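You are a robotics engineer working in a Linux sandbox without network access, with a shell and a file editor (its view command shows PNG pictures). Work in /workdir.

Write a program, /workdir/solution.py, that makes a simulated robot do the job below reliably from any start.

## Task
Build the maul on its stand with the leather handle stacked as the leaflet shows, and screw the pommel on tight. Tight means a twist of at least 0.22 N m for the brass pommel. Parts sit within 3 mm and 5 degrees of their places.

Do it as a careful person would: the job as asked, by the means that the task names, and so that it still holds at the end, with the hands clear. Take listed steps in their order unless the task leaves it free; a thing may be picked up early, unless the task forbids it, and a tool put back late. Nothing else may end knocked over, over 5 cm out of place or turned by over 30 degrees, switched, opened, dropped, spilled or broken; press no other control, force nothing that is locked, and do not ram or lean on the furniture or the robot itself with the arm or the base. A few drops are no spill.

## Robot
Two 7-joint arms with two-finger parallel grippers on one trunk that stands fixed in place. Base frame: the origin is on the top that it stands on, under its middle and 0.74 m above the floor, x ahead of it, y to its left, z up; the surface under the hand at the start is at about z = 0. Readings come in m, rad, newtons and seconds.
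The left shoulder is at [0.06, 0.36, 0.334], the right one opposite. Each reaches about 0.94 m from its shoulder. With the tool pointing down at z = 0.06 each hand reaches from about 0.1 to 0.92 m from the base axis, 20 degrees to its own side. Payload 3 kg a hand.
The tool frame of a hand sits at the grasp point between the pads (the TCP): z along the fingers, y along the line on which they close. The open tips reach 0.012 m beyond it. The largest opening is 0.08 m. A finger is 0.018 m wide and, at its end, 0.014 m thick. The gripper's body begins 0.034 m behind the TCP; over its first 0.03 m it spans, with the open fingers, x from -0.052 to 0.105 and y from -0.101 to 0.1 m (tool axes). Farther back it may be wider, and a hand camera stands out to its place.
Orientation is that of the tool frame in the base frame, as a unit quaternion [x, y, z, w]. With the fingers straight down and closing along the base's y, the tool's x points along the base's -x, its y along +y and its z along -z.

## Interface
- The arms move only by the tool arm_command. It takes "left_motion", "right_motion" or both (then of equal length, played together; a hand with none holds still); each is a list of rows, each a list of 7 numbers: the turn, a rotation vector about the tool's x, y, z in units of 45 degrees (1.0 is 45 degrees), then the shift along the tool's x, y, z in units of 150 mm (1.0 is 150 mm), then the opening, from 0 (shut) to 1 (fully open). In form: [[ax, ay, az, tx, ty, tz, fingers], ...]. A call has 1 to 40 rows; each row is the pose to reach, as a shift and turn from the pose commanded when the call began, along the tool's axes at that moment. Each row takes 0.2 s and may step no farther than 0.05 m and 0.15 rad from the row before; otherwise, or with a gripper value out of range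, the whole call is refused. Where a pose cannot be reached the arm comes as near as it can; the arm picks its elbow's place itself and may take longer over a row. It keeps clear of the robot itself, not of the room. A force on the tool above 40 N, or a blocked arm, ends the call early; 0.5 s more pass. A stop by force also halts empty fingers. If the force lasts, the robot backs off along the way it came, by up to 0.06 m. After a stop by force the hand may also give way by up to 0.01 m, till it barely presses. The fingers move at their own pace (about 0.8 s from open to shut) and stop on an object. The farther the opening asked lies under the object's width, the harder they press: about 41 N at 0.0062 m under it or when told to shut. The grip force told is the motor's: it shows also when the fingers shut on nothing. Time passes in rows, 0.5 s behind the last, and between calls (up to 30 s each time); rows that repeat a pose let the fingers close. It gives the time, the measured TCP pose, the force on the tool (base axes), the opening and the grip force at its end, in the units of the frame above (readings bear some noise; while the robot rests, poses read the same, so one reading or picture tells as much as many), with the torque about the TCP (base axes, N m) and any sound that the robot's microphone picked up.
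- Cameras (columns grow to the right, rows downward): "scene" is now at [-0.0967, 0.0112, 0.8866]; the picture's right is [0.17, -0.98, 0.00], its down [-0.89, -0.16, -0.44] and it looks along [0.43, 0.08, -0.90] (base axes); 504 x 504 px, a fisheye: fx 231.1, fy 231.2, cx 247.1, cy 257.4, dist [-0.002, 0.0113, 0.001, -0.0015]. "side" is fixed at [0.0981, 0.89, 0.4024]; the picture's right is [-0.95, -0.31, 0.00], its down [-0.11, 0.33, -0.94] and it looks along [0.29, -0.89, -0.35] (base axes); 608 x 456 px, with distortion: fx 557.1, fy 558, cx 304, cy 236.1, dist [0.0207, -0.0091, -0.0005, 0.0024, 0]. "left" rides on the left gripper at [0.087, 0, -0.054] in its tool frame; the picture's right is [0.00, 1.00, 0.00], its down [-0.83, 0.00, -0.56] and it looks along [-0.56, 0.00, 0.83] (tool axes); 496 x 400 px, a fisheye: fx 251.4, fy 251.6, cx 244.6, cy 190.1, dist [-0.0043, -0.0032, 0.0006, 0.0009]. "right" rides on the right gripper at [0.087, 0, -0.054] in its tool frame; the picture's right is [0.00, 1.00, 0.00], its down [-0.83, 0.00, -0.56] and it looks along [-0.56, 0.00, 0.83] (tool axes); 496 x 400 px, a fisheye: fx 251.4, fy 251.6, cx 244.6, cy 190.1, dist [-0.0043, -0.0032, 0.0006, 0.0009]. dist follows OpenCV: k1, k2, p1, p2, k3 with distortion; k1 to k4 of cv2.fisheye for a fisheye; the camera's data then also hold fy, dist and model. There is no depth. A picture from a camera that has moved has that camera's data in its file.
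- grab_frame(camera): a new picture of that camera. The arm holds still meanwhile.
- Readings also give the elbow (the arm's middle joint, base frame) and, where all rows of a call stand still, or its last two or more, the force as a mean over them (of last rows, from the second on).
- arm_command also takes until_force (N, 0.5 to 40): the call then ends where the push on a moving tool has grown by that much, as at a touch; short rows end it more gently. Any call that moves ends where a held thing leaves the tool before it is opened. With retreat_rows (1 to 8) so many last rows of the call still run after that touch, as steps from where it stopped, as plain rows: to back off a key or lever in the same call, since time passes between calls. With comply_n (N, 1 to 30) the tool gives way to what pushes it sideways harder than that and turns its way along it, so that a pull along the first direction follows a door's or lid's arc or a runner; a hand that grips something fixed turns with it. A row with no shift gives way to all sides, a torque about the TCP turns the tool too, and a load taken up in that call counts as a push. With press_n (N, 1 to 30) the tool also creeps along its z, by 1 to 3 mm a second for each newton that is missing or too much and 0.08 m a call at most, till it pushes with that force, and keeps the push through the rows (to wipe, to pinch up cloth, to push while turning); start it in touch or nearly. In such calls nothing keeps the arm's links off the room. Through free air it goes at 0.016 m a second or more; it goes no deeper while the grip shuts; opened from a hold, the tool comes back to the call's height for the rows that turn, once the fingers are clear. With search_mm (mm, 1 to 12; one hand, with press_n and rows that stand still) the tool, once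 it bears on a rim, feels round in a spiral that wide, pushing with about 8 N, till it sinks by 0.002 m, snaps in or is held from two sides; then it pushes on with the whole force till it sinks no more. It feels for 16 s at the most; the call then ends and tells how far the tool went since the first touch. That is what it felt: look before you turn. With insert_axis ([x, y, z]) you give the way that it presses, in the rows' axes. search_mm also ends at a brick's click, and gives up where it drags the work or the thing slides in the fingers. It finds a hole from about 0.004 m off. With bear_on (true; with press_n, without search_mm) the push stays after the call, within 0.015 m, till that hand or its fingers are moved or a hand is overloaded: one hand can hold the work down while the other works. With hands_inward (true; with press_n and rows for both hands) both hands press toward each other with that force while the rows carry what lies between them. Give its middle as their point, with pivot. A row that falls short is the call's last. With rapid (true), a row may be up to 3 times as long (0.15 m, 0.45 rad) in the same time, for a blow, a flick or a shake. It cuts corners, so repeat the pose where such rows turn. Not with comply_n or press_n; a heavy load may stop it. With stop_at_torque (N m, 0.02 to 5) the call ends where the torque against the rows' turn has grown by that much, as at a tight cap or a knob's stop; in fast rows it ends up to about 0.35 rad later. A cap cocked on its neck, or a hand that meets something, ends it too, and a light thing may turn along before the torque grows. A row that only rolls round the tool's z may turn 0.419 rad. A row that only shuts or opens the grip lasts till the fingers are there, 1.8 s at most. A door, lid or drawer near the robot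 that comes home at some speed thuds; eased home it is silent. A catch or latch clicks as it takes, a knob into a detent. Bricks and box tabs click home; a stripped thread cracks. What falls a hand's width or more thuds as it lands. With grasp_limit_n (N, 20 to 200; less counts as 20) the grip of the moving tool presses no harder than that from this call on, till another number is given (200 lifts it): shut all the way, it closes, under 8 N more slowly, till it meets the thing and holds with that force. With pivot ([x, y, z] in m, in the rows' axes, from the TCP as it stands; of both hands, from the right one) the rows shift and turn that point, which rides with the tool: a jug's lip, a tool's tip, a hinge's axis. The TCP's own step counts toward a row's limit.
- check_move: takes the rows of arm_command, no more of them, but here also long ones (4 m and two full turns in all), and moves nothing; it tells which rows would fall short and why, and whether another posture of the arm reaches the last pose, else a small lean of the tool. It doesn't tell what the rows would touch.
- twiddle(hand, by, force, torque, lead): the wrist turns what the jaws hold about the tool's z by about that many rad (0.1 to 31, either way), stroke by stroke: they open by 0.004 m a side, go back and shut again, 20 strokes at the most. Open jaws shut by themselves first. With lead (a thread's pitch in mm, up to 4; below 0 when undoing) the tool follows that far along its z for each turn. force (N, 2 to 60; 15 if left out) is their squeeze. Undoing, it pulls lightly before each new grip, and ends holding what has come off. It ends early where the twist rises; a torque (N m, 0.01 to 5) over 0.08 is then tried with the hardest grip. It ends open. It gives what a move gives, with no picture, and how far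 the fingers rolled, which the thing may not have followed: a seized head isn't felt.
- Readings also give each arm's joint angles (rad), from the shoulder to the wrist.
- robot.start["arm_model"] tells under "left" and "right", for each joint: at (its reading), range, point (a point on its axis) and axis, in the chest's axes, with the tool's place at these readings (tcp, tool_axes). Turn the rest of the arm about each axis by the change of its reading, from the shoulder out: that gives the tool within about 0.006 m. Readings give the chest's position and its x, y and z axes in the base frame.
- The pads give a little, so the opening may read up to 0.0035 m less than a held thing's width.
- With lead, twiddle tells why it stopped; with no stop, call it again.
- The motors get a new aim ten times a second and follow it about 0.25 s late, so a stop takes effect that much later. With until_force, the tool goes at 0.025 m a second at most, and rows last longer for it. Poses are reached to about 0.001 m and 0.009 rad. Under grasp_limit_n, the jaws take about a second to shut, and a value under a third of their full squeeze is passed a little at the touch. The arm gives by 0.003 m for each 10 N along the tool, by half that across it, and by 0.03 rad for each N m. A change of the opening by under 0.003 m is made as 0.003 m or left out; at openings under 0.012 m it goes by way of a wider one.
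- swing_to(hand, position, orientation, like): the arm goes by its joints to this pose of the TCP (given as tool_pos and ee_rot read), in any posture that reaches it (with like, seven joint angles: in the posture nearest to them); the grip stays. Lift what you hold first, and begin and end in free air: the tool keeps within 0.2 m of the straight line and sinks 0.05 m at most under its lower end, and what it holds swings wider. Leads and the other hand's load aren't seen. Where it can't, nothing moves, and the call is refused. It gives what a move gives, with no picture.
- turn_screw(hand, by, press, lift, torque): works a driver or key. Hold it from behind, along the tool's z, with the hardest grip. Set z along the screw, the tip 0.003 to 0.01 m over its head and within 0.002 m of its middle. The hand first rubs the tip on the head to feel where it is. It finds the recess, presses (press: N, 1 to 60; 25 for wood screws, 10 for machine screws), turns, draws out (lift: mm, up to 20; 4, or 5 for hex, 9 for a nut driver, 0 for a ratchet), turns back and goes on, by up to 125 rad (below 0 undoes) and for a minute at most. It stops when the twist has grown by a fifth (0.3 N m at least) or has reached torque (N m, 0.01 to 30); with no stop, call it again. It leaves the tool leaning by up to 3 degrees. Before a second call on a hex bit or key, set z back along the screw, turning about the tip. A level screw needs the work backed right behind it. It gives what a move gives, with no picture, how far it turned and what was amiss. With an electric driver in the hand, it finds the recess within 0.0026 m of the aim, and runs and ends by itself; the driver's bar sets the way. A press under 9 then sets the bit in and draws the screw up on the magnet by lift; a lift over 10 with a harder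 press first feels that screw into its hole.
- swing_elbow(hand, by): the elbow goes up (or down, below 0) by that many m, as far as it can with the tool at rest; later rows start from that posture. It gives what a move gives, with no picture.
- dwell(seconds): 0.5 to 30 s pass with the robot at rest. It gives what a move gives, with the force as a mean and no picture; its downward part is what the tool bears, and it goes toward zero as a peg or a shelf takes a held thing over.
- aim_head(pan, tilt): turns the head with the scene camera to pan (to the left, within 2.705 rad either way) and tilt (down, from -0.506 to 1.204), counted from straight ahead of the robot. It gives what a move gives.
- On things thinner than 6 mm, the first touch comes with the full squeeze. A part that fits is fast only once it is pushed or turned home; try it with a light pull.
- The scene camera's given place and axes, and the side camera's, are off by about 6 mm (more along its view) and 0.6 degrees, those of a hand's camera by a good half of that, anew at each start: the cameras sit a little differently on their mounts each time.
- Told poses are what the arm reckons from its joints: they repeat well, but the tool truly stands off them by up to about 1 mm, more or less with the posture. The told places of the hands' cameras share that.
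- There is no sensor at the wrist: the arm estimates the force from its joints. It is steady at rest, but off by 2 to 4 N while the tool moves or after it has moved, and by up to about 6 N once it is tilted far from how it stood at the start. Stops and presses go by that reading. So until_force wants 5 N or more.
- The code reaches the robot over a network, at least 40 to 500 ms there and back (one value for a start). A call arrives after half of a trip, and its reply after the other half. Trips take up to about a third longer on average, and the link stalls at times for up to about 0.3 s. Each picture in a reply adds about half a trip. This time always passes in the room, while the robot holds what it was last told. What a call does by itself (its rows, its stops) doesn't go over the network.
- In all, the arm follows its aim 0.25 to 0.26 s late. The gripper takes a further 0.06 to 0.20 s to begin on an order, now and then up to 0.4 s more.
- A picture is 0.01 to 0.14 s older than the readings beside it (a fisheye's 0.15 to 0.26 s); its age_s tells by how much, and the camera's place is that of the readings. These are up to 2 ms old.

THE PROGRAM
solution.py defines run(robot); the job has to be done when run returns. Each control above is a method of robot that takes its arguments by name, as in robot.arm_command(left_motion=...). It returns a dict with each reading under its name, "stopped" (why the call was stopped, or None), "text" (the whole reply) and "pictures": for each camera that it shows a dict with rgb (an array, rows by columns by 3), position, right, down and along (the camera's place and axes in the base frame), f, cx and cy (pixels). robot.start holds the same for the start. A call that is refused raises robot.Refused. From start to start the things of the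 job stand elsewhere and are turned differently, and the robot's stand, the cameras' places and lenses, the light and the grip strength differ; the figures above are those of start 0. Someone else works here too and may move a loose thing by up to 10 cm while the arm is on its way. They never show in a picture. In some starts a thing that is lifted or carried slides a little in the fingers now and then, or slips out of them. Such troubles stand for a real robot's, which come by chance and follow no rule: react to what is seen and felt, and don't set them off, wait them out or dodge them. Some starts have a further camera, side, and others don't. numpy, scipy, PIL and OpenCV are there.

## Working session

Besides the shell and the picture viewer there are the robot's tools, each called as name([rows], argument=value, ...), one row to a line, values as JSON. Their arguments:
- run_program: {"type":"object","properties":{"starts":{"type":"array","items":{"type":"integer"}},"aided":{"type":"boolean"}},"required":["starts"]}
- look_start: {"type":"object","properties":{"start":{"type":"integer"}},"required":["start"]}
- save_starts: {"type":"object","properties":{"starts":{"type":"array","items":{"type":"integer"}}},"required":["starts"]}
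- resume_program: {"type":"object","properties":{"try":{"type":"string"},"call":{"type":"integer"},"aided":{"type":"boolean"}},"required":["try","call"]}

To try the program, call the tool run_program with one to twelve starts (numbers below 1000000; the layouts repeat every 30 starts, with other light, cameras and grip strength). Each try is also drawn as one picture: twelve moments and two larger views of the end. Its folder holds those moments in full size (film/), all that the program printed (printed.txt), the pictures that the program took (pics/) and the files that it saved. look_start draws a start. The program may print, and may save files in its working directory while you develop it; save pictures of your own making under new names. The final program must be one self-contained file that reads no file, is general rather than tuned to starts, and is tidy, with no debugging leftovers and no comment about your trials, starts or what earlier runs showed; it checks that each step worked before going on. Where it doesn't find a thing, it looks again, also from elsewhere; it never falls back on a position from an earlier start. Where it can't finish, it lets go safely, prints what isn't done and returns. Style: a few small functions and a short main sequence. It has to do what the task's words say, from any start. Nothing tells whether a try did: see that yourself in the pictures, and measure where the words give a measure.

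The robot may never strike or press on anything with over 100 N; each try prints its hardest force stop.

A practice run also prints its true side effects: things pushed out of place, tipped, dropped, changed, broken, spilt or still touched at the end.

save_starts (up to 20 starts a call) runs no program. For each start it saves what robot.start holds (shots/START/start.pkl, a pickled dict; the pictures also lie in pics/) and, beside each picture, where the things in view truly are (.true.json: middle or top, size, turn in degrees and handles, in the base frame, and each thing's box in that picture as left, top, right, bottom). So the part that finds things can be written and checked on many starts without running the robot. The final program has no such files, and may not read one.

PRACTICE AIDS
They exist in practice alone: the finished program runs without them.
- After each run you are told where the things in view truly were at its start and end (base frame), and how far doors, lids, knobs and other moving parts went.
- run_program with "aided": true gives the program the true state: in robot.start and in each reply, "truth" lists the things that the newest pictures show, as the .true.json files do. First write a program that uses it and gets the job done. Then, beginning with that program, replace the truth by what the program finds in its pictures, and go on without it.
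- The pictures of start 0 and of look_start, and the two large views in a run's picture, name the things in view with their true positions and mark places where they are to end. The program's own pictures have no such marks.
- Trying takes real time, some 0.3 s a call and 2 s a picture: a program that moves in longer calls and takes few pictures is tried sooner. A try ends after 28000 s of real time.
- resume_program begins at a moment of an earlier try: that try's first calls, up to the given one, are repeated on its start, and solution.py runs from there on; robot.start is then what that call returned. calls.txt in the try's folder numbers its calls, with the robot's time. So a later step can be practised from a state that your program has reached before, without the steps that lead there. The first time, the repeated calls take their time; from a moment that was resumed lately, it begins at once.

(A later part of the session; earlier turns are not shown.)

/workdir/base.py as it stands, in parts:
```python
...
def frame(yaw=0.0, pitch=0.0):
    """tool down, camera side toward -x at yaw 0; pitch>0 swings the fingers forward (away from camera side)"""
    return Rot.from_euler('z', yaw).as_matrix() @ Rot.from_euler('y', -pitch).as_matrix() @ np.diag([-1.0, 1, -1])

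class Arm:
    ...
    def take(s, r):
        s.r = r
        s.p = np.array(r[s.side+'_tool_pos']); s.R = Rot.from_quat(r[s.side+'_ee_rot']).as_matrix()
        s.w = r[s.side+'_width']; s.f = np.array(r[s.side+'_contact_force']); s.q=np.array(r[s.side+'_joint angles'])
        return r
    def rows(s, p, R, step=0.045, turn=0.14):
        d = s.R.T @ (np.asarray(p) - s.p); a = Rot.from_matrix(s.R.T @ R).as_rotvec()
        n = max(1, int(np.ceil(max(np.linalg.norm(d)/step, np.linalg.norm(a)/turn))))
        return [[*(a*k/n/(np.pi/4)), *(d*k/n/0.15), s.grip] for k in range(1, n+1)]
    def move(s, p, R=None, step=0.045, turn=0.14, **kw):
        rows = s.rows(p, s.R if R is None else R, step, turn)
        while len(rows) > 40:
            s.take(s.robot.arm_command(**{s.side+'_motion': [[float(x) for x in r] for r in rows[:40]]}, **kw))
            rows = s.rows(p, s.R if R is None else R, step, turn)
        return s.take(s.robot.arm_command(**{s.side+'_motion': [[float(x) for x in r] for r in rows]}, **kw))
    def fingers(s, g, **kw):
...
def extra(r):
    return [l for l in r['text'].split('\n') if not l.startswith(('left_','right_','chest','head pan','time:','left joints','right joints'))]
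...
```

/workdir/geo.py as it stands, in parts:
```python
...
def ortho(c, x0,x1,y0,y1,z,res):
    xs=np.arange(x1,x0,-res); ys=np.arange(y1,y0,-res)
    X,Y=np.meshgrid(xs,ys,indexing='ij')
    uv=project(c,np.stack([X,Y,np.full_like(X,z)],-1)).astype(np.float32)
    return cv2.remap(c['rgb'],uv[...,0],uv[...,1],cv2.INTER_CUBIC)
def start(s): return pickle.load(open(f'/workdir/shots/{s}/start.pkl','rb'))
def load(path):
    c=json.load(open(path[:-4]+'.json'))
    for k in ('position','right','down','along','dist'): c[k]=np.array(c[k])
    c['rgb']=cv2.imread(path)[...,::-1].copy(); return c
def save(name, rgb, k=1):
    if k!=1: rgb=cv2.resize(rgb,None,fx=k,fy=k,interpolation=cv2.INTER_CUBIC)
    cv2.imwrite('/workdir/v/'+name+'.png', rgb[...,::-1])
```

```bash
cd /workdir; sed -n 1,75p runs/007_start0/calls.txt | tr '\n' ';'; echo; tail -3 runs/007_start0/calls.txt; tail -5 runs/007_start0/printed.txt; ls runs/007_start0/pics | tail -30 | tr '\n' ' '; du -sh runs/007_start0
```

```text
1 3.1 s arm_command;2 6.0 s arm_command;3 7.5 s arm_command;4 8.9 s arm_command;5 9.2 s grab_frame;6 12.0 s arm_command;7 14.6 s arm_command;8 16.2 s arm_command;9 16.4 s grab_frame;10 16.9 s grab_frame;11 19.2 s arm_command;12 19.5 s grab_frame;13 19.8 s grab_frame;14 21.3 s arm_command;15 22.4 s arm_command;16 22.7 s grab_frame;17 23.0 s grab_frame;18 23.3 s grab_frame;19 24.6 s arm_command;20 26.0 s arm_command;21 27.3 s arm_command;22 28.6 s arm_command;23 29.9 s arm_command;24 31.2 s arm_command;25 33.0 s arm_command;26 34.7 s arm_command;27 36.0 s arm_command;28 37.9 s arm_command;29 38.1 s grab_frame;30 40.2 s arm_command;31 42.1 s arm_command;32 43.0 s arm_command;33 43.2 s grab_frame;34 43.6 s grab_frame;35 47.0 s arm_command;36 47.2 s grab_frame;37 51.0 s arm_command;38 52.4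 s arm_command;39 52.6 s grab_frame;40 54.1 s arm_command;41 56.3 s arm_command;42 58.4 s arm_command;43 59.5 s arm_command;44 61.3 s arm_command;45 61.6 s grab_frame;46 63.6 s arm_command;47 65.9 s arm_command;48 66.8 s arm_command;49 67.0 s grab_frame;50 67.3 s grab_frame;51 71.4 s arm_command;52 71.6 s grab_frame;53 72.8 s arm_command;54 73.0 s grab_frame;55 74.5 s arm_command;56 77.2 s arm_command;57 78.6 s arm_command;58 79.5 s arm_command;59 81.0 s arm_command;60 81.3 s grab_frame;61 82.3 s arm_command;62 83.2 s arm_command;63 84.2 s arm_command;64 84.4 s grab_frame;65 84.7 s grab_frame;66 85.8 s arm_command;67 86.7 s arm_command;68 87.6 s arm_command;69 88.6 s arm_command;70 89.5 s arm_command;71 90.4 s arm_command;72 91.4 s arm_command;73 92.3 s arm_command;74 93.2 s arm_command;75 94.1 s arm_command;
25136 23665.8 s arm_command
25137 23666.8 s arm_command
25138 23667.7 s arm_command
('brass bolster', [0.35, 0.009, 0.189], -80.0, 0, [0.183, 0.194]) ('maul rod', [0.351, 0.009, 0.122], 27.0, 0, [0.018, 0.225])
open t 72.8 [0.3506 0.009  0.1958] w 0.0559 gf 0.1 F [-1.2  0.2  0.2] T [-0.05, -0.07, 0.01] stop None ['heard: thud']
('brass bolster', [0.351, 0.009, 0.103], -80.0, 0, [0.097, 0.108]) ('maul rod', [0.351, 0.009, 0.122], 27.0, 0, [0.018, 0.225])
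shut t 81.0 [0.273 0.414 0.271] w 0.0 gf 32.2 F [ 0.7  0.3 -0.2] T [0.0, 0.14, 0.01] stop None []
('black leather disc', [0.161, -0.158, 0.006], 16.0, 0, [0.0, 0.012])
021_left.json 021_left.png 022_scene.json 022_scene.png 035_left.json 035_left.png 040_left.json 040_left.png 041_right.json 041_right.png 044_right.json 044_right.png 048_right.json 048_right.png 055_left.json 055_left.png 060_left.json 060_left.png 061_right.json 061_right.png 064_right.json 064_right.png 066_right.json 066_right.png 073_left.json 073_left.png 078_left.json 078_left.png 079_right.json 079_right.png 7.9M	runs/007_start0
```

```bash
cd /workdir
python3 - <<'E'
s=open('base.py').read()
s=s.replace("""        while len(rows) > 40:
""","""        for _ in range(3):
            if len(rows) <= 40: break
""").replace("for r in rows]}, **kw))","for r in rows[:40]]}, **kw))")
s+='''
class Guard:
    def __init__(s, robot, calls=150, seconds=300):
        s._r, s._n, s._t = robot, calls, time.time()+seconds
        s.start, s.Refused = robot.start, robot.Refused
    def __getattr__(s, name):
        def f(**kw):
            s._n -= 1
            if s._n < 0 or time.time() > s._t: raise SystemExit('guard')
            return getattr(s._r, name)(**kw)
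        return f
'''
open('base.py','w').write(s)
E
cat > solution.py <<'E'
import sys; sys.path.insert(0,'/workdir')
from base import *
def run(robot):
    robot=Guard(robot,30,120)
    print(robot.start['text'])
    L = Arm(robot,'left')
    robot.grab_frame(camera='scene'); robot.grab_frame(camera='side')
    L.grip=0.7
    print(robot.check_move(left_motion=[[0,0,0,0,0,1.7,0.7]])['text'])
    r=L.move([0.273,0.414,0.04]); print(r['text'])
    robot.grab_frame(camera='scene'); robot.grab_frame(camera='side')
    r=L.move([0.273,0.414,0.04]); print(r['text'])
    r=L.move(L.p+[0.05,0,0.02]); print(r['text'])
E
```

```text
(no output)
```

resume_program(try="007_start0", call=56, aided=true)

```text
start 0: the program ran to its end; ended at 83 s after 8 calls; force stops 0; side effects: none; picture: runs/008_start0/film.png
truly, at the start (base frame, m): maul stand middle [0.351, 0.009, 0.013], turned -153.0 degrees; maul rod middle [0.348, 0.41, 0.113], turned 13.0 degrees; maul head middle [0.396, 0.223, 0.044], turned 44.0 degrees; brass bolster middle [0.42, 0.302, 0.015], turned -80.0 degrees; black leather disc middle [0.161, -0.158, 0.006], turned 16.0 degrees; turquoise leather spacer middle [0.251, 0.349, 0.02], turned -91.0 degrees; tan leather disc middle [0.407, -0.202, 0.015], turned -15.0 degrees; natural leather disc middle [0.25, 0.209, 0.015], turned -91.0 degrees; red leather spacer middle [0.26, -0.18, 0.02], turned -90.0 degrees; tan leather disc middle [0.421, 0.403, 0.015], turned 78.0 degrees; red leather spacer middle [0.33, -0.39, 0.02], turned -90.0 degrees; natural leather disc middle [0.369, -0.15, 0.015], turned 174.0 degrees; tan leather disc middle [0.165, -0.251, 0.006], turned 180.0 degrees; turquoise leather spacer middle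 [0.33, -0.32, 0.02], turned -90.0 degrees; black leather disc middle [0.273, 0.414, 0.015], turned -57.0 degrees; steel washer middle [0.26, -0.25, 0.019], turned -90.0 degrees
truly, at the end (base frame, m): maul stand middle [0.351, 0.009, 0.013], turned -153.0 degrees; maul rod middle [0.351, 0.009, 0.122], turned 27.0 degrees; maul head middle [0.352, 0.009, 0.062], turned 44.0 degrees; brass bolster middle [0.351, 0.009, 0.103], turned -80.0 degrees; black leather disc middle [0.161, -0.158, 0.006], turned 16.0 degrees; turquoise leather spacer middle [0.251, 0.349, 0.02], turned -91.0 degrees; tan leather disc middle [0.407, -0.202, 0.015], turned -15.0 degrees; natural leather disc middle [0.25, 0.209, 0.015], turned -91.0 degrees; red leather spacer middle [0.26, -0.18, 0.02], turned -90.0 degrees; tan leather disc middle [0.421, 0.403, 0.015], turned 78.0 degrees; red leather spacer middle [0.33, -0.39, 0.02], turned -90.0 degrees; natural leather disc middle [0.369, -0.15, 0.015], turned 174.0 degrees; tan leather disc middle [0.165, -0.251, 0.006], turned 180.0 degrees; turquoise leather spacer middle [0.33, -0.32, 0.02], turned -90.0 degrees; black leather disc middle [0.273, 0.414, 0.015], turned -57.0 degrees; steel washer middle [0.26, -0.25, 0.019], turned -90.0 degrees
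3.032, -0.714, 1.499, 0.382]
left_elbow: [-0.187, 0.5419, 0.4448]
left hand out of reach, approached as far as the arm can: row 1 (row 1: the arm would meet the robot's body; short by 0.015 m and 0.0 rad)
right_tool_pos: [0.3597, -0.1603, 0.2203]
right_ee_rot: [-0.675, 0.676, 0.208, 0.21]
right_contact_force: [0.2, -0.9, -0.4]
right_ft_torque: [0.12, 0.21, 0.09]
right_width: 0.0799
right_grasp_force: 0.1
right_joint angles: [0.702, -0.473, -0.25, 2.93, 0.873, 0.555, -1.838]
right_elbow: [0.0182, -0.423, 0.652]
left joints allow a turn about the tool's z of: [0.0, -1.571]
chest position: [0.0, -0.0002, 0.3342]
chest axes: [[1.0, 0.0, 0.0], [0.0, 1.0, 0.0], [0.0, 0.0, 1.0]]
head pan, tilt: [0.175, 1.119]
time: 82.1
left_tool_pos: [0.2733, 0.4144, 0.2713]
left_ee_rot: [0.001, 1.0, 0.001, -0.001]
left_contact_force: [-1.8, -0.2, 0.6]
left_ft_torque: [-0.08, -0.1, 0.01]
left_width: 0.0559
left_grasp_force: 0.1
left_joint angles: [0.457, -1.414, -0.721, 3.032, -0.714, 1.499, 0.382]
left_elbow: [-0.187, 0.5419, 0.4448]
left hand out of reach, approached as far as the arm can: row 1 (row 1: the arm would meet the robot's body; short by 0.038 m and 0.0 rad)
right_tool_pos: [0.3597, -0.1603, 0.2203]
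right_ee_rot: [-0.675, 0.676, 0.208, 0.21]
right_contact_force: [0.2, -1.0, -0.5]
right_ft_torque: [0.13, 0.22, 0.08]
right_width: 0.0799
right_grasp_force: 0.0
right_joint angles: [0.702, -0.473, -0.25, 2.93, 0.873, 0.555, -1.838]
right_elbow: [0.0182, -0.4221, 0.6522]
left joints allow a turn about the tool's z of: [0.0, -1.571]
chest position: [0.0, -0.0002, 0.3342]
chest axes: [[1.0, 0.0, 0.0], [0.0, 1.0, 0.0], [0.0, 0.0, 1.0]]
head pan, tilt: [0.175, 1.119]
time: 83.3
left_tool_pos: [0.3229, 0.4134, 0.2912]
left_ee_rot: [0.001, 1.0, 0.0, -0.003]
left_contact_force: [-1.4, 0.8, 0.8]
left_ft_torque: [-0.19, -0.1, 0.07]
left_width: 0.0559
left_grasp_force: 0.0
left_joint angles: [0.621, -1.218, -0.766, 2.882, -0.719, 1.414, 0.438]
left_elbow: [-0.131, 0.5671, 0.4987]
right_tool_pos: [0.3598, -0.1605, 0.2203]
right_ee_rot: [0.676, -0.675, -0.208, -0.21]
right_contact_force: [0.4, -1.2, 0.3]
right_ft_torque: [0.15, 0.18, 0.13]
right_width: 0.0799
right_grasp_force: 0.0
right_joint angles: [0.702, -0.473, -0.25, 2.93, 0.871, 0.555, -1.838]
right_elbow: [0.018, -0.4229, 0.6518]
left joints allow a turn about the tool's z of: [4.363, -3.142]
chest position: [0.0, -0.0002, 0.3342]
chest axes: [[1.0, 0.0, 0.0], [0.0, 1.0, 0.0], [0.0, 0.0, 1.0]]
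head pan, tilt: [0.175, 1.119]
```

```bash
cd /workdir
cat > /tmp/pl.py <<'E'
import json,glob,pickle,sys,cv2,numpy as np
im=np.full((700,1300,3),255,np.uint8)
P=lambda x,y:(int(750-y*1000+20),int(690-x*1000))
for sy in(1,-1):
    for r in (0.08,0.15,0.2,0.28): cv2.circle(im,P(0.06,0.36*sy),int(r*1000),(200,200,200),1)
col={'black':(0,0,0),'tan':(20,70,150),'natural':(120,170,220),'red':(0,0,255),'turquoise':(200,200,0),'steel':(128,128,128),'brass':(0,200,230),'head':(0,200,0),'rod':(255,0,255),'stand':(255,0,0)}
for s in range(30):
    th={}
    for f in glob.glob(f'shots/{s}/pics/*.true.json'):
        for t in json.load(open(f))['things']: th[(t['name'],tuple(t['centre']))]=t
    for (n,c),t in th.items():
        k=n.split()[0] if not n.startswith('maul') else n.split()[1]
        cv2.circle(im,P(c[0],c[1]),5,col[k],-1 if t['tilt']==0 else 2)
for x in np.arange(0,0.7,0.1): cv2.putText(im,f'{x:.1f}',(0,P(x,0)[1]),0,0.4,(0,0,0))
for y in np.arange(-0.5,0.8,0.1): cv2.putText(im,f'{y:.1f}',(P(0,y)[0]-10,12),0,0.4,(0,0,0))
cv2.imwrite('v/m.png',im)
for s in (0,1,7): 
    m=pickle.load(open(f'shots/{s}/start.pkl','rb'))['arm_model']; print(m['left']['point'][0],m['right']['point'][0],m['right']['range'][6])
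E
python3 /tmp/pl.py
```

```text
[0.06, 0.36, 0.0] [0.06, -0.36, 0.0] [-3.64774, 2.07694]
[0.06, 0.36, 0.0] [0.06, -0.36, 0.0] [-3.64774, 2.07694]
[0.06, 0.36, 0.0] [0.06, -0.36, 0.0] [-3.64774, 2.07694]
```

View /workdir/v/m.png

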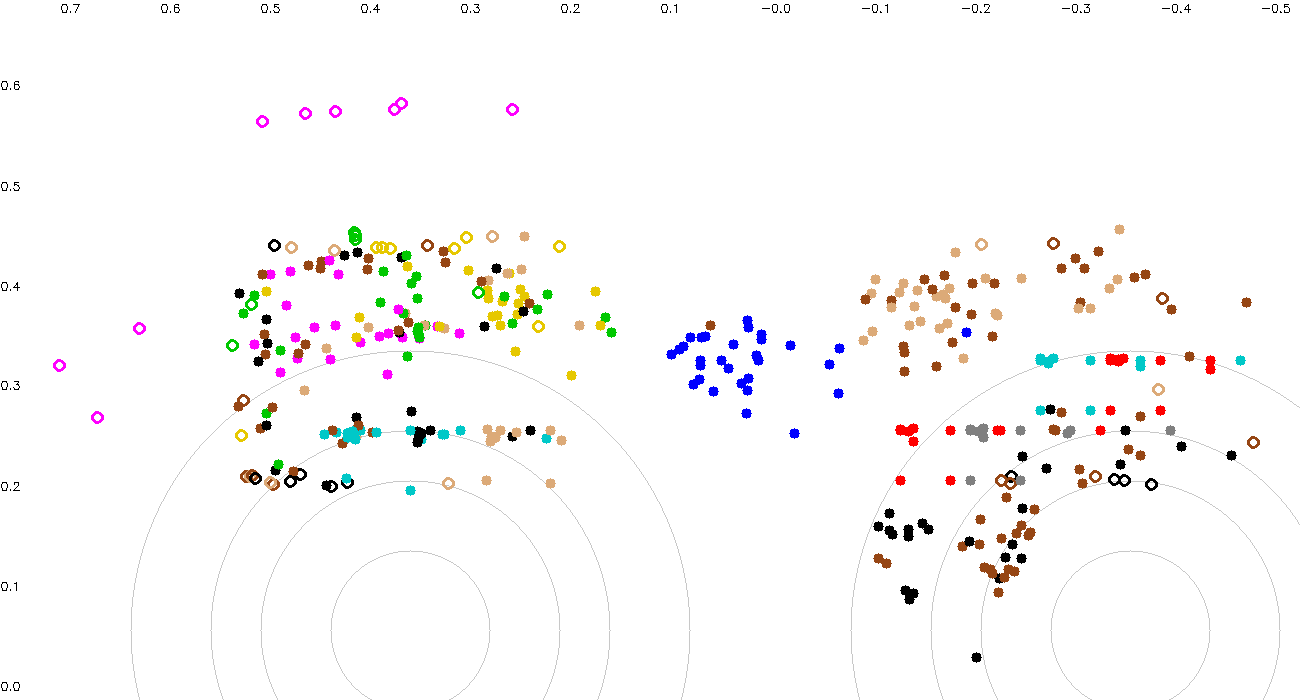

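```bash
cd /workdir; cat > kin.py <<'E'
import numpy as np
UPPER, FORE, ELBOW, WRIST, HAND = 0.316, 0.384, 0.0825, 0.088, 0.207
UP = np.array([0.0, 0.0, 1.0])

def turn(axis, angle):
    c, s = np.cos(angle), np.sin(angle)
    i, j = (axis + 1) % 3, (axis + 2) % 3
    R = np.zeros(np.shape(angle) + (3, 3))
    R[..., axis, axis], R[..., i, i], R[..., j, j], R[..., j, i], R[..., i, j] = 1, c, c, s, -s
    return R

def tool(yaw, pitch=0.0):
    return turn(2, yaw) @ turn(1, np.pi - np.asarray(pitch))

def wrap(a, period=2 * np.pi):
    return (a + period / 2) % period - period / 2

def row(a, b, n, r):
    return np.c_[np.linspace(a, b, n), np.full(n, r)]

BALLS = [
    (0, row((0, -.07, 0), (0, .07, 0), 3, .062)),
    (1, row((0, 0, .08), (0, 0, .24), 3, .065)),
    (3, np.r_[row((0, -.055, 0), (0, .055, 0), 2, .06), row((-.0825, 0, .07), (-.0825, 0, .17), 3, .06)]),
    (4, np.r_[row((0, .07, -.15), (0, .075, 0), 4, .045), row((0, 0, 0), (0, .03, 0), 2, .055)]),
    (6, np.r_[row((0, 0, -.24), (0, 0, -.125), 4, .05), row((0, -.075, -.066), (0, .075, -.066), 7, .033),
              [[.087, 0, -.056, .02], [.055, 0, -.07, .012], [-.04, 0, -.05, .018]]])]

class Kin:
    def __init__(self, start, side):
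        m = start['arm_model'][side]
        self.shoulder = np.add(m['point'][0], start['chest position'])
        self.limits = np.array(m['range']).T
        self.sign = np.where(np.arange(7) % 2, 1.0, np.sign(m['axis'][0][2]))

    def frames(self, q):
        u = np.asarray(q) * self.sign
        steps = [(0, 0, 0), (0, 0, 0), (0, 0, UPPER), (ELBOW, 0, 0), (-ELBOW, 0, FORE), (0, 0, 0), (-WRIST, 0, HAND)]
        p, R, out = self.shoulder, np.eye(3), []
        for k, step in enumerate(steps):
            p = p + R @ np.array(step, float)
            R = R @ turn(1 if k % 2 else 2, u[..., k])
            out.append((np.broadcast_to(p, R.shape[:-1]), R))
        return out

    def balls(self, q):
        fr = self.frames(q)
        c = np.concatenate([fr[k][0][..., None, :] + b[:, :3] @ np.swapaxes(fr[k][1], -1, -2) for k, b in BALLS], -2)
        return c, np.concatenate([b[:, 3] for _, b in BALLS])

    def solve(self, p, R, q7):
        """All four postures for each tool pose and last joint angle; NaN where there is none."""
        R6 = R @ turn(2, -q7 * self.sign[6])
        v = np.einsum('...ji,...j->...i', R6, p - self.shoulder) - (-WRIST, 0, HAND)
        a, b = np.hypot(UPPER, ELBOW), np.hypot(FORE, ELBOW)
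        out = []
        with np.errstate(invalid='ignore'):
            u4 = np.arccos(((v ** 2).sum(-1) - a * a - b * b) / (2 * a * b)) + np.arctan(ELBOW / UPPER) + np.arctan(ELBOW / FORE)
            v4 = turn(1, -u4) @ np.array([ELBOW, 0, UPPER]) + (-ELBOW, 0, FORE)
            bend = np.arccos(v4[..., 2] / np.hypot(v[..., 0], v[..., 2]))
        for wrist in (1, -1):
            u6 = wrap(wrist * bend - np.arctan2(v[..., 0], v[..., 2]) - 1.3) + 1.3
            w = np.einsum('...ij,...j->...i', turn(1, u6), v)
            u5 = wrap(np.arctan2(0, v4[..., 0]) - np.arctan2(w[..., 1], w[..., 0]))
            M = R6 @ turn(1, -u6) @ turn(2, -u5) @ turn(1, -u4)
            for s in (1, -1):
                u1, u3 = np.arctan2(s * M[..., 1, 2], s * M[..., 0, 2]), np.arctan2(s * M[..., 2, 1], -s * M[..., 2, 0])
                u2 = s * np.arccos(np.clip(M[..., 2, 2], -1, 1))
                out.append(np.stack([u1, u2, u3, u4, u5, u6, q7 * self.sign[6] + 0 * u1], -1) * self.sign)
        return np.stack(out, -2)
    def margin(self, q):
        return np.minimum(q - self.limits[0], self.limits[1] - q).min(-1)
E
cat > /tmp/t.py <<'E'
import sys; sys.path.insert(0,'/workdir')
from kin import *; from geo import *
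from scipy.spatial.transform import Rotation as Rot
np.set_printoptions(precision=3,suppress=True,linewidth=160)
d=start(0)
for side,q,p in (('left',[0.457, -1.414, -0.721, 3.032, -0.714, 1.499, 0.382],[0.2733, 0.4144, 0.2713]),('right',[0.702, -0.473, -0.25, 2.93, 0.873, 0.555, -1.838],[0.3597, -0.1603, 0.2203])):
    k=Kin(d,side); P,R=k.frames(np.array(q))[-1]; print(P-p,Rot.from_matrix(R).as_quat()); print(k.solve(P,R,np.array(q[6])))
c=load('runs/005_start0/pics/010_left.png'); s=d['pictures']['scene']
print('mast', onz(c,[[495-22,399-305],[495-50,399-305],[495-25,399-332],[495-28,399-280]],0.0), onz(s,[[253,335],[241,332],[264,334]],0.0))
c=load('runs/005_start0/pics/004_right.png')
print('shelf')
for S in (0,1,3,19):
  s=start(S)['pictures']['scene']
E
python3 /tmp/t.py
```

```text
[ 0. -0.  0.] [ 0.001  1.     0.001 -0.001]
[[ 0.259  2.524 -2.534  3.032 -2.428  3.674  0.382]
 [-2.883 -2.524  0.607  3.032 -2.428  3.674  0.382]
 [-2.685  1.414  2.421  3.032 -0.714  1.499  0.382]
 [ 0.457 -1.414 -0.721  3.032 -0.714  1.499  0.382]]
[ 0. -0.  0.] [-0.675  0.676  0.208  0.211]
[[ 2.018  2.206 -1.803  2.93   2.269  2.577 -1.838]
 [-1.123 -2.206  1.339  2.93   2.269  2.577 -1.838]
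 [-2.44   0.473  2.892  2.93   0.873  0.555 -1.838]
 [ 0.702 -0.473 -0.25   2.93   0.873  0.555 -1.838]]
mast [[-0.079 -0.001  0.   ]
 [ 0.012  0.017 -0.   ]
 [-0.051 -0.055  0.   ]
 [-0.079  0.057 -0.   ]] [[ 0.009  0.007  0.   ]
 [ 0.013  0.054  0.   ]
 [ 0.02  -0.033  0.   ]]
shelf
```

```bash
cd /workdir; python3 -c "
from geo import *
ims=[]
for s in range(30):
    c=start(s)['pictures']['scene']
    im=ortho(c,-0.15,0.9,-0.8,0.95,0,0.0045).copy()
    P=lambda x,y:(int((0.95-y)/0.0045),int((0.9-x)/0.0045))
    cv2.rectangle(im,P(0.745,0.62),P(-0.04,-0.59),(255,255,0),1)
    cv2.line(im,P(0.5,0.3),P(0.5,-0.3),(255,0,255),1)
    cv2.putText(im,str(s),(5,20),0,0.7,(255,0,0),2); ims.append(im)
save('m',np.vstack([np.hstack(ims[i*5:i*5+5]) for i in range(6)]))
"
```

```text
(no output)
```

View /workdir/v/m.png

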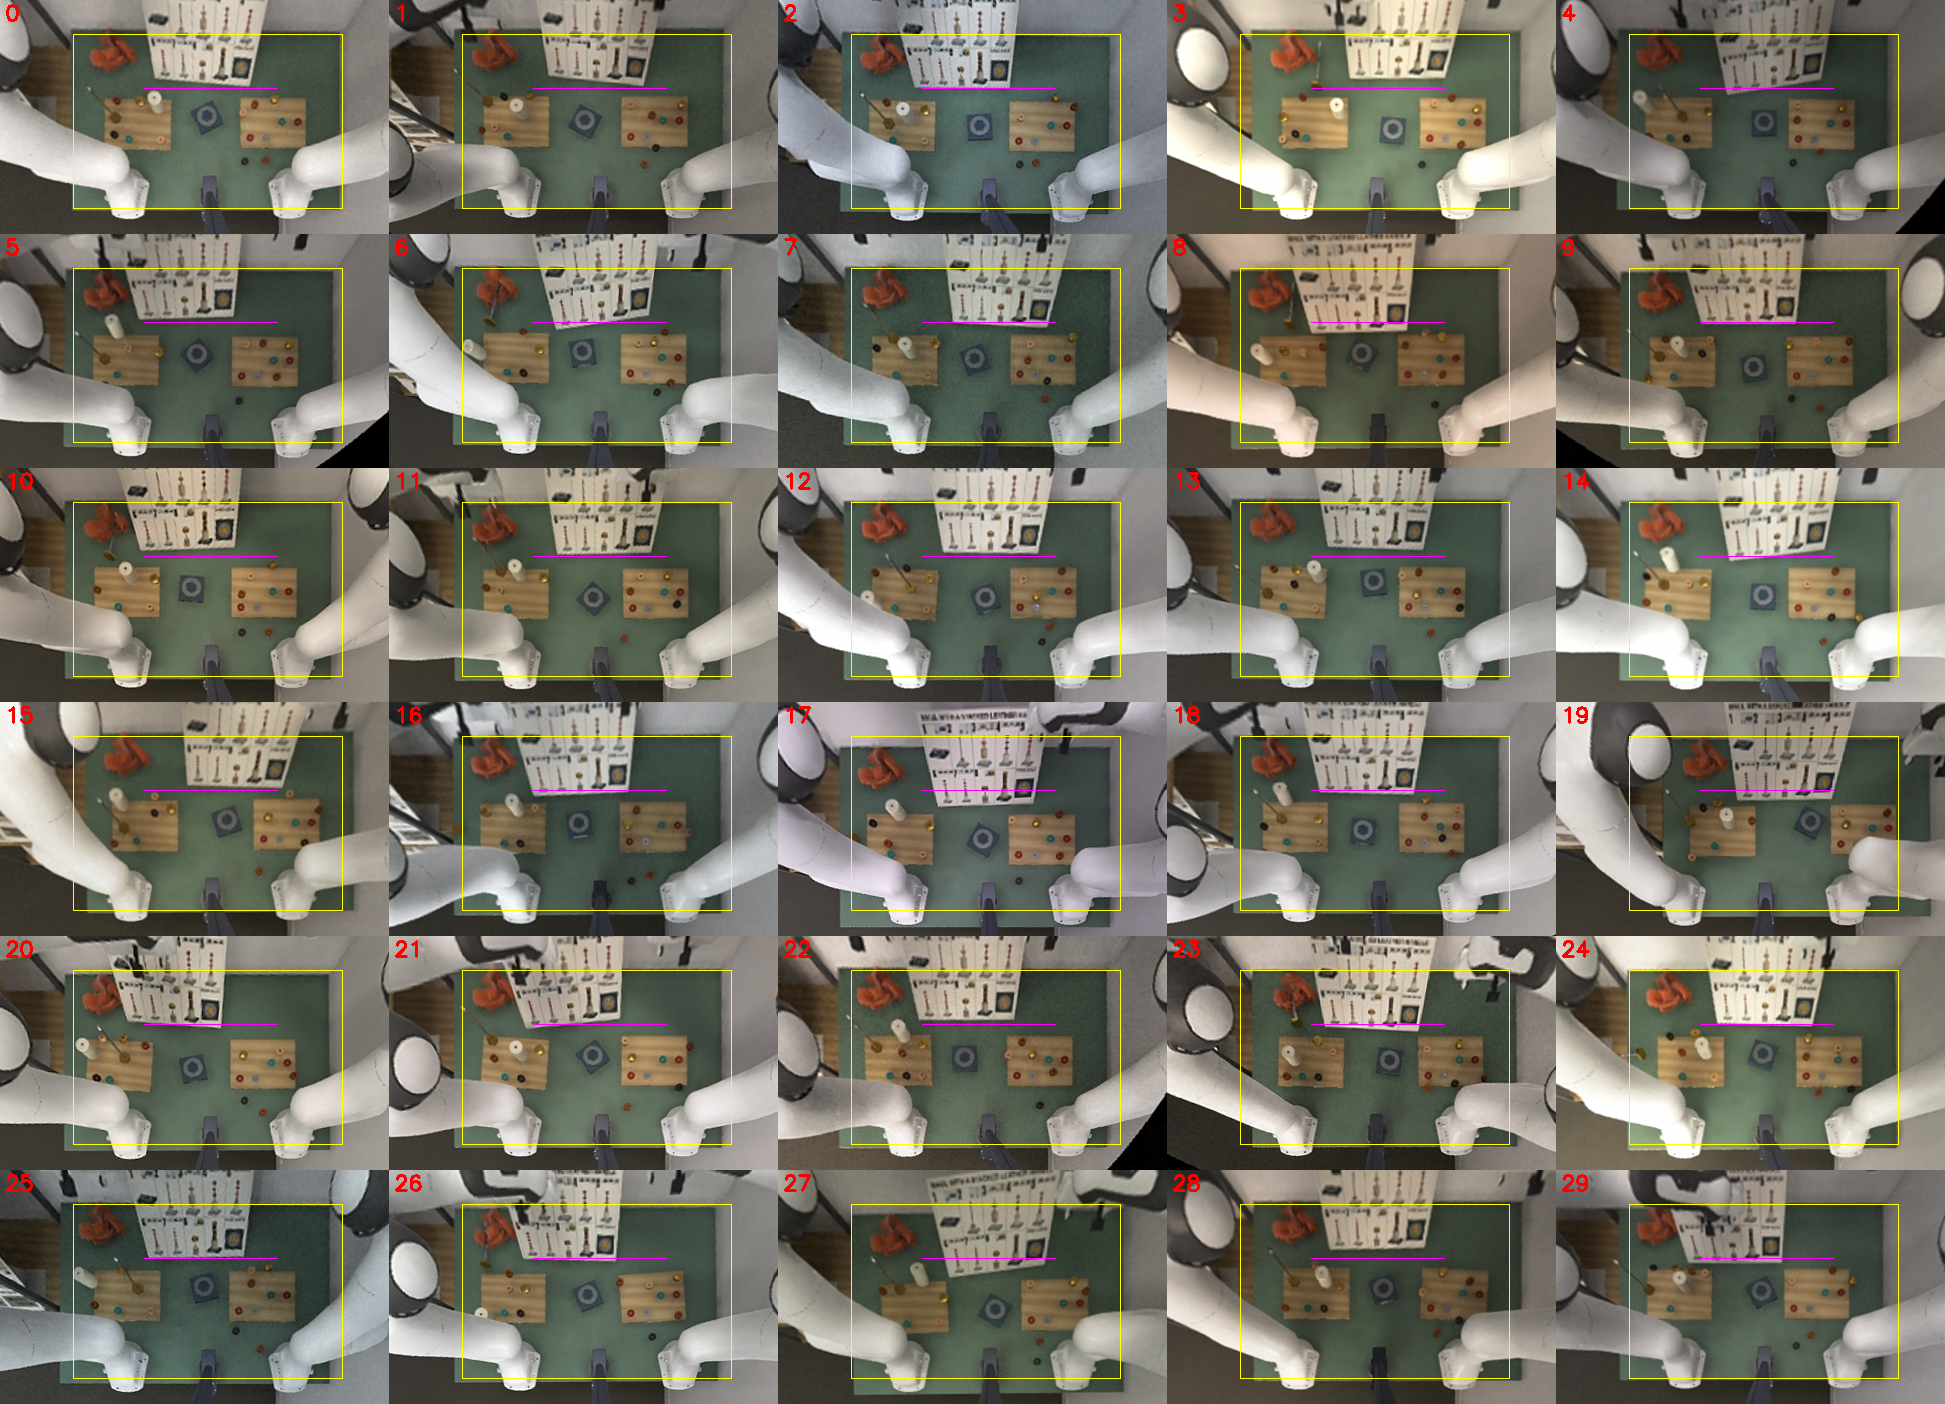

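```bash
cd /workdir
cat > /tmp/t.py <<'E'
import sys,time; sys.path.insert(0,'/workdir')
from kin import *; from geo import *
np.set_printoptions(precision=3,suppress=True,linewidth=200)
d=start(0); K={s:Kin(d,s) for s in('left','right')}
def clear(k,q):
    c,r=k.balls(q)
    g=[c[...,2]-r+0.02, c[...,1]+0.55-r, 0.75-c[...,1]-r]
    for kk in K.values():
        e=c-kk.shoulder; h=np.hypot(e[...,0],e[...,1]); dist=np.hypot(h,np.maximum(e[...,2],0))-r-np.where(c[...,2]-r<0.14,0.08,0.068)
        if kk is k: dist[...,:11]=1
        g.append(dist)
    g.append(np.hypot(c[...,0]+0.04,c[...,1])-r-0.05)
    s=np.linalg.norm(c[...,:6,None,:]-c[...,None,11:,:],axis=-1)-r[:6,None]-r[11:]
    return np.minimum(np.min(g,(0,-1)),s.min((-1,-2)))
Y,Q=np.meshgrid(np.radians(np.arange(0,360,15)),np.linspace(-3.6,2.05,48),indexing='ij')
for side in K:
  for pit in (0,-15,-30):
    print(side,pit,' y=',np.arange(0.55,-0.5,-0.05))
    for x in (0.3,0.25,0.2,0.15,0.1):
        o=[]
        for y in np.arange(0.55,-0.5,-0.05):
            q=K[side].solve(np.array([x,y,0.025]),tool(Y,np.radians(pit)),Q).reshape(-1,7)
            q=q[K[side].margin(q)>0.06]
            o.append(int(1000*clear(K[side],q).max()) if len(q) else -99)
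        print(x,' '.join('%4d'%v for v in o))
E
time python3 /tmp/t.py
```

```text
left 0  y= [ 0.55  0.5   0.45  0.4   0.35  0.3   0.25  0.2   0.15  0.1   0.05 -0.   -0.05 -0.1  -0.15 -0.2  -0.25 -0.3  -0.35 -0.4  -0.45]
0.3   77   77   77   77   77   77   77   77   77   77   77   77   77   77   77   77   77   77   77   70  -99
0.25   77   77   77   60   56   64   77   77   77   77   77   77   77   77   77   77   77   64   57   52  -99
0.2   77   61   34   14    7   18   44   77   77   77   77   77   77   77   77   77   44   18    7   14  -99
0.15   77   34  -99  -99  -99  -99    8   47   77   77   77   77   77   77   77   47    9  -22  -40  -33  -99
0.1   60   14  -99  -99  -99  -99  -99   31   76   68   45   38   45   68   76   31  -15  -57  -88  -73  -99
left -15  y= [ 0.55  0.5   0.45  0.4   0.35  0.3   0.25  0.2   0.15  0.1   0.05 -0.   -0.05 -0.1  -0.15 -0.2  -0.25 -0.3  -0.35 -0.4  -0.45]
0.3   64   64   64   64   64   64   64   64   64   64   64   64   64   64   64   64   64   64   64   64   12
0.25   64   64   63   49   46   55   64   64   64   64   64   64   64   64   64   64   64   55   46   49   26
0.2   64   56   24    8    0    6   30   64   64   64   64   64   64   64   64   64   30    7    0    9    0
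0.15   62   24   -7  -33  -39  -24    0   42   64   64   64   64   64   64   64   43    0  -24  -39  -37  -38
0.1   49    9  -33  -99  -99  -50  -19   25   57   56   36   33   36   56   57   25  -19  -47  -66  -55  -59
left -30  y= [ 0.55  0.5   0.45  0.4   0.35  0.3   0.25  0.2   0.15  0.1   0.05 -0.   -0.05 -0.1  -0.15 -0.2  -0.25 -0.3  -0.35 -0.4  -0.45]
0.3   50   50   50   50   50   50   50   50   50   50   50   50   50   50   50   50   50   50   50   50   38
0.25   50   50   50   50   50   50   50   50   50   50   50   50   50   50   50   50   50   50   50   50   37
0.2   50   50   39   17   14   21   43   50   50   50   50   50   50   50   50   50   44   21    9   17   18
0.15   50   39    0  -22  -26  -15   14   50   50   50   50   50   50   50   50   50   14  -15  -26  -21  -31
0.1   50   17  -21  -51  -57  -39  -10   36   50   50   50   41   50   50   50   36   -5  -39  -57  -51  -68
right 0  y= [ 0.55  0.5   0.45  0.4   0.35  0.3   0.25  0.2   0.15  0.1   0.05 -0.   -0.05 -0.1  -0.15 -0.2  -0.25 -0.3  -0.35 -0.4  -0.45]
0.3  -99  -99  -99   49   76   77   77   77   77   77   77   77   77   77   77   77   77   77   77   77   43
0.25  -99  -99  -99   20   56   64   77   77   77   77   77   77   77   77   77   77   77   64   57   52   43
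0.2  -99  -99  -99   -9    7   18   44   77   77   77   77   77   77   77   77   77   44   18    7   14   15
0.15  -99  -99  -99  -37  -39  -22    8   47   70   68   73   77   77   76   77   47    9  -99  -99  -99  -99
0.1  -99  -99  -99  -73  -88  -58  -15   31   54   58   45   38   45   62   76   31  -99  -99  -99  -99  -99
right -15  y= [ 0.55  0.5   0.45  0.4   0.35  0.3   0.25  0.2   0.15  0.1   0.05 -0.   -0.05 -0.1  -0.15 -0.2  -0.25 -0.3  -0.35 -0.4  -0.45]
0.3  -99  -99   22   64   64   64   64   64   64   64   64   64   64   64   64   64   64   64   64   64   26
0.25  -99  -99   15   48   45   55   64   64   64   64   64   64   64   64   64   64   64   55   46   49   26
0.2  -99  -99  -15    3    0    6   30   64   64   64   64   64   64   64   64   64   30    7    0    9    5
0.15  -99  -99  -38  -37  -39  -24    0   42   64   64   64   64   64   64   64   43    0  -24  -39  -37   -8
0.1  -99  -99  -59  -55  -66  -48  -19   25   53   56   36   33   36   56   57   25  -19  -49  -99  -99  -34
right -30  y= [ 0.55  0.5   0.45  0.4   0.35  0.3   0.25  0.2   0.15  0.1   0.05 -0.   -0.05 -0.1  -0.15 -0.2  -0.25 -0.3  -0.35 -0.4  -0.45]
0.3  -99  -99   50   50   50   50   50   50   50   50   50   50   50   50   50   50   50   50   50   50   38
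0.25  -99  -99   47   50   50   50   50   50   50   50   50   50   50   50   50   50   50   50   50   50   37
0.2  -99  -46   18   17    9   21   43   50   50   50   50   50   50   50   50   50   44   21    9   17   18
0.15  -99  -64  -31  -22  -26  -15   14   50   50   50   50   50   50   50   50   50   14  -15  -26  -21   -8
0.1  -99  -76  -67  -51  -57  -39   -6   36   50   50   50   41   50   50   50   36  -10  -39  -58  -51  -38
real	0m3.647s
user	0m3.331s
sys	0m0.416s
```

```bash
cd /workdir; cat > /tmp/probe.py <<'E'
import sys,time; sys.path.insert(0,'/workdir')
from base import *
from kin import *
np.set_printoptions(precision=4,suppress=True,linewidth=200)
def run(robot):
    robot=Guard(robot,110,240)
    d=robot.start; K={s:Kin(d,s) for s in('left','right')}
    def clear(k,q):
        c,r=k.balls(q)
        g=[c[...,2]-r+0.02, c[...,1]+0.55-r, 0.75-c[...,1]-r]
        for kk in K.values():
            e=c-kk.shoulder; h=np.hypot(e[...,0],e[...,1]); dist=np.hypot(h,np.maximum(e[...,2],0))-r-np.where(c[...,2]-r<0.14,0.08,0.068)
            if kk is k: dist[...,:11]=1
            g.append(dist)
        g.append(np.hypot(c[...,0]+0.04,c[...,1])-r-0.05)
        s=np.linalg.norm(c[...,:6,None,:]-c[...,None,11:,:],axis=-1)-r[:6,None]-r[11:]
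        return np.minimum(np.min(g,(0,-1)),s.min((-1,-2)))
    A={s:Arm(robot,s) for s in K}
    def swing(side,q):
        p,R=K[side].frames(q)[-1]; t=time.time(); t0=A[side].r['time']; dq=np.abs(q-A[side].q).max()
        try:
            r=robot.swing_to(hand=side,position=p.tolist(),orientation=Rot.from_matrix(R).as_quat().tolist(),like=q.tolist())
            for a in A.values(): a.take(r)
            print('  swing dq %.2f sim %.1f real %.1f'%(dq,r['time']-t0,time.time()-t),'perr',(A[side].p-p)*1000,'qerr %.3f'%np.abs(A[side].q-q).max(),extra(r)); return True
        except robot.Refused as e: print('  refused',e); return False
    Y,Q=np.meshgrid(np.radians(np.arange(0,360,15)),np.linspace(-3.6,2.05,48),indexing='ij')
    R=A['right']
    R.move([0.4,-0.25,0.25],frame(0,0))
    p0=R.p.copy()
    for dx in (0.0003,0.0003,0.0003,0.0003,-0.0003,-0.0003,-0.0003,0,0):
        R.move(R.p+[dx,dx,0]); print((R.p-p0)*1000)
    for dz in (-0.02,-0.02,0.02,0.02):
        R.move(R.p+[0,0,dz],step=0.005); print((R.p-p0)*1000)
    home=R.q.copy()
    for x,y,pit in ((0.25,-0.36,0),(0.22,-0.36,0),(0.205,-0.36,0),(0.205,-0.36,-30),(0.2,-0.3,-30),(0.165,-0.251,0),(0.165,-0.251,-30),(0.11,-0.22,-30)):
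        k=K['right']
        q=k.solve(np.array([x,y,0.10]),tool(Y,np.radians(pit)),Q).reshape(-1,7)
        q2=k.solve(np.array([x,y,0.05]),tool(Y,np.radians(pit)),Q).reshape(-1,7)
        ok=(k.margin(q)>0.06)&(k.margin(q2)>0.06); q=q[ok]; q2=q2[ok]
        if not len(q): print(x,y,pit,'none'); continue
        c=np.minimum(clear(k,q),clear(k,q2)); i=np.argmax(np.minimum(c,0.03)-0.002*np.abs(q-home).sum(1))
        path=np.linspace(home,q[i],30)
        print(x,y,pit,'clear',c[i],q[i],'path',clear(k,path).min(),k.frames(path)[-1][0][:,2].min())
        if clear(k,path).min()<-0.01: continue
        if swing('right',q[i]):
            r=R.move(R.p-[0,0,0.05],step=0.02); print('  down',R.p,R.q,extra(r)); qq=R.q.copy()
            r=R.move(R.p+[0,0,0.05],step=0.02); print('  up',R.p,R.q,extra(r))
            swing('right',home)
E
cp /tmp/probe.py solution.py
```

```text
(no output)
```

run_program(starts=[0], aided=true)

```text
start 0: the program ran to its end; ended at 17 s after 15 calls; force stops 0; side effects: none; picture: runs/009_start0/film.png
truly, at the start (base frame, m): maul stand middle [0.351, 0.009, 0.013], turned -153.0 degrees; maul rod middle [0.348, 0.41, 0.113], turned 13.0 degrees; maul head middle [0.396, 0.223, 0.044], turned 44.0 degrees; brass bolster middle [0.42, 0.302, 0.015], turned -80.0 degrees; black leather disc middle [0.161, -0.158, 0.006], turned 16.0 degrees; turquoise leather spacer middle [0.251, 0.349, 0.02], turned -91.0 degrees; tan leather disc middle [0.407, -0.202, 0.015], turned -15.0 degrees; natural leather disc middle [0.25, 0.209, 0.015], turned -91.0 degrees; red leather spacer middle [0.26, -0.18, 0.02], turned -90.0 degrees; tan leather disc middle [0.421, 0.403, 0.015], turned 78.0 degrees; red leather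 spacer middle [0.33, -0.39, 0.02], turned -90.0 degrees; natural leather disc middle [0.369, -0.15, 0.015], turned 174.0 degrees; tan leather disc middle [0.165, -0.251, 0.006], turned 180.0 degrees; turquoise leather spacer middle [0.33, -0.32, 0.02], turned -90.0 degrees; black leather disc middle [0.273, 0.414, 0.015], turned -57.0 degrees; steel washer middle [0.26, -0.25, 0.019], turned -90.0 degrees
truly, at the end (base frame, m): maul stand middle [0.351, 0.009, 0.013], turned -153.0 degrees; maul rod middle [0.348, 0.41, 0.113], turned 13.0 degrees; maul head middle [0.396, 0.223, 0.044], turned 44.0 degrees; brass bolster middle [0.42, 0.302, 0.015], turned -80.0 degrees; black leather disc middle [0.161, -0.158, 0.006], turned 16.0 degrees; turquoise leather spacer middle [0.251, 0.349, 0.02], turned -91.0 degrees; tan leather disc middle [0.407, -0.202, 0.015], turned -15.0 degrees; natural leather disc middle [0.25, 0.209, 0.015], turned -91.0 degrees; red leather spacer middle [0.26, -0.18, 0.02], turned -90.0 degrees; tan leather disc middle [0.421, 0.403, 0.015], turned 78.0 degrees; red leather spacer middle [0.33, -0.39, 0.02], turned -90.0 degrees; natural leather disc middle [0.369, -0.15, 0.015], turned 174.0 degrees; tan leather disc middle [0.165, -0.251, 0.006], turned 180.0 degrees; turquoise leather spacer middle [0.33, -0.32, 0.02], turned -90.0 degrees; black leather disc middle [0.273, 0.414, 0.015], turned -57.0 degrees; steel washer middle [0.26, -0.25, 0.019], turned -90.0 degrees
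[0.5 1.  0.2]
[1.3 1.4 0.2]
[1.2 1.4 0.2]
[1.6 2.3 0.3]
[1.5 1.9 0.3]
[0.8 1.7 0.3]
[1.  0.8 0.1]
[1.  0.8 0.2]
[1.  0.8 0.2]
[  0.9   0.6 -20.2]
[  0.8   0.6 -40.2]
[  0.9   0.8 -19.8]
[0.4 0.6 0.7]
0.25 -0.36 0 clear 0.008615439107632614 [-1.477   0.1139  1.6251  2.8552  2.7647 -0.3133  0.2468] path 0.008615439107632614 0.09455294832511824
  refused it found no way there; nothing moved
0.22 -0.36 0 clear -0.009580506637057257 [ 2.0348  0.1232 -2.201   2.9468 -2.7808 -0.2852  0.0064] path -0.010213748968857642 0.0849026460564502
0.205 -0.36 0 none
0.205 -0.36 -30 clear -0.016939777576231094 [-1.4334 -0.6008  1.9127  2.8061 -2.7901 -0.511   1.9298] path -0.016939777576231024 0.08587099499596129
0.2 -0.3 -30 clear -0.019390223871017423 [-0.9291 -0.6758  1.81    2.8293 -2.6699 -0.501   1.6894] path -0.01939022387101741 0.09113905978007886
0.165 -0.251 0 clear -0.011164628815890684 [-1.3479  0.1349  2.3307  2.9734  2.7793 -0.2786 -0.234 ] path -0.012729115546031844 0.08102412604210013
0.165 -0.251 -30 clear -0.024027218932239525 [-0.8918  0.6047  1.2247  2.7925  2.7999 -0.5087 -1.917 ] path -0.024027218932239525 0.04655203133897673
0.11 -0.22 -30 clear -0.019853653179930916 [-0.1126 -0.6849  1.8057  2.8333 -2.6469 -0.5154  1.6894] path -0.01985365317993089 0.09097743474919304
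```

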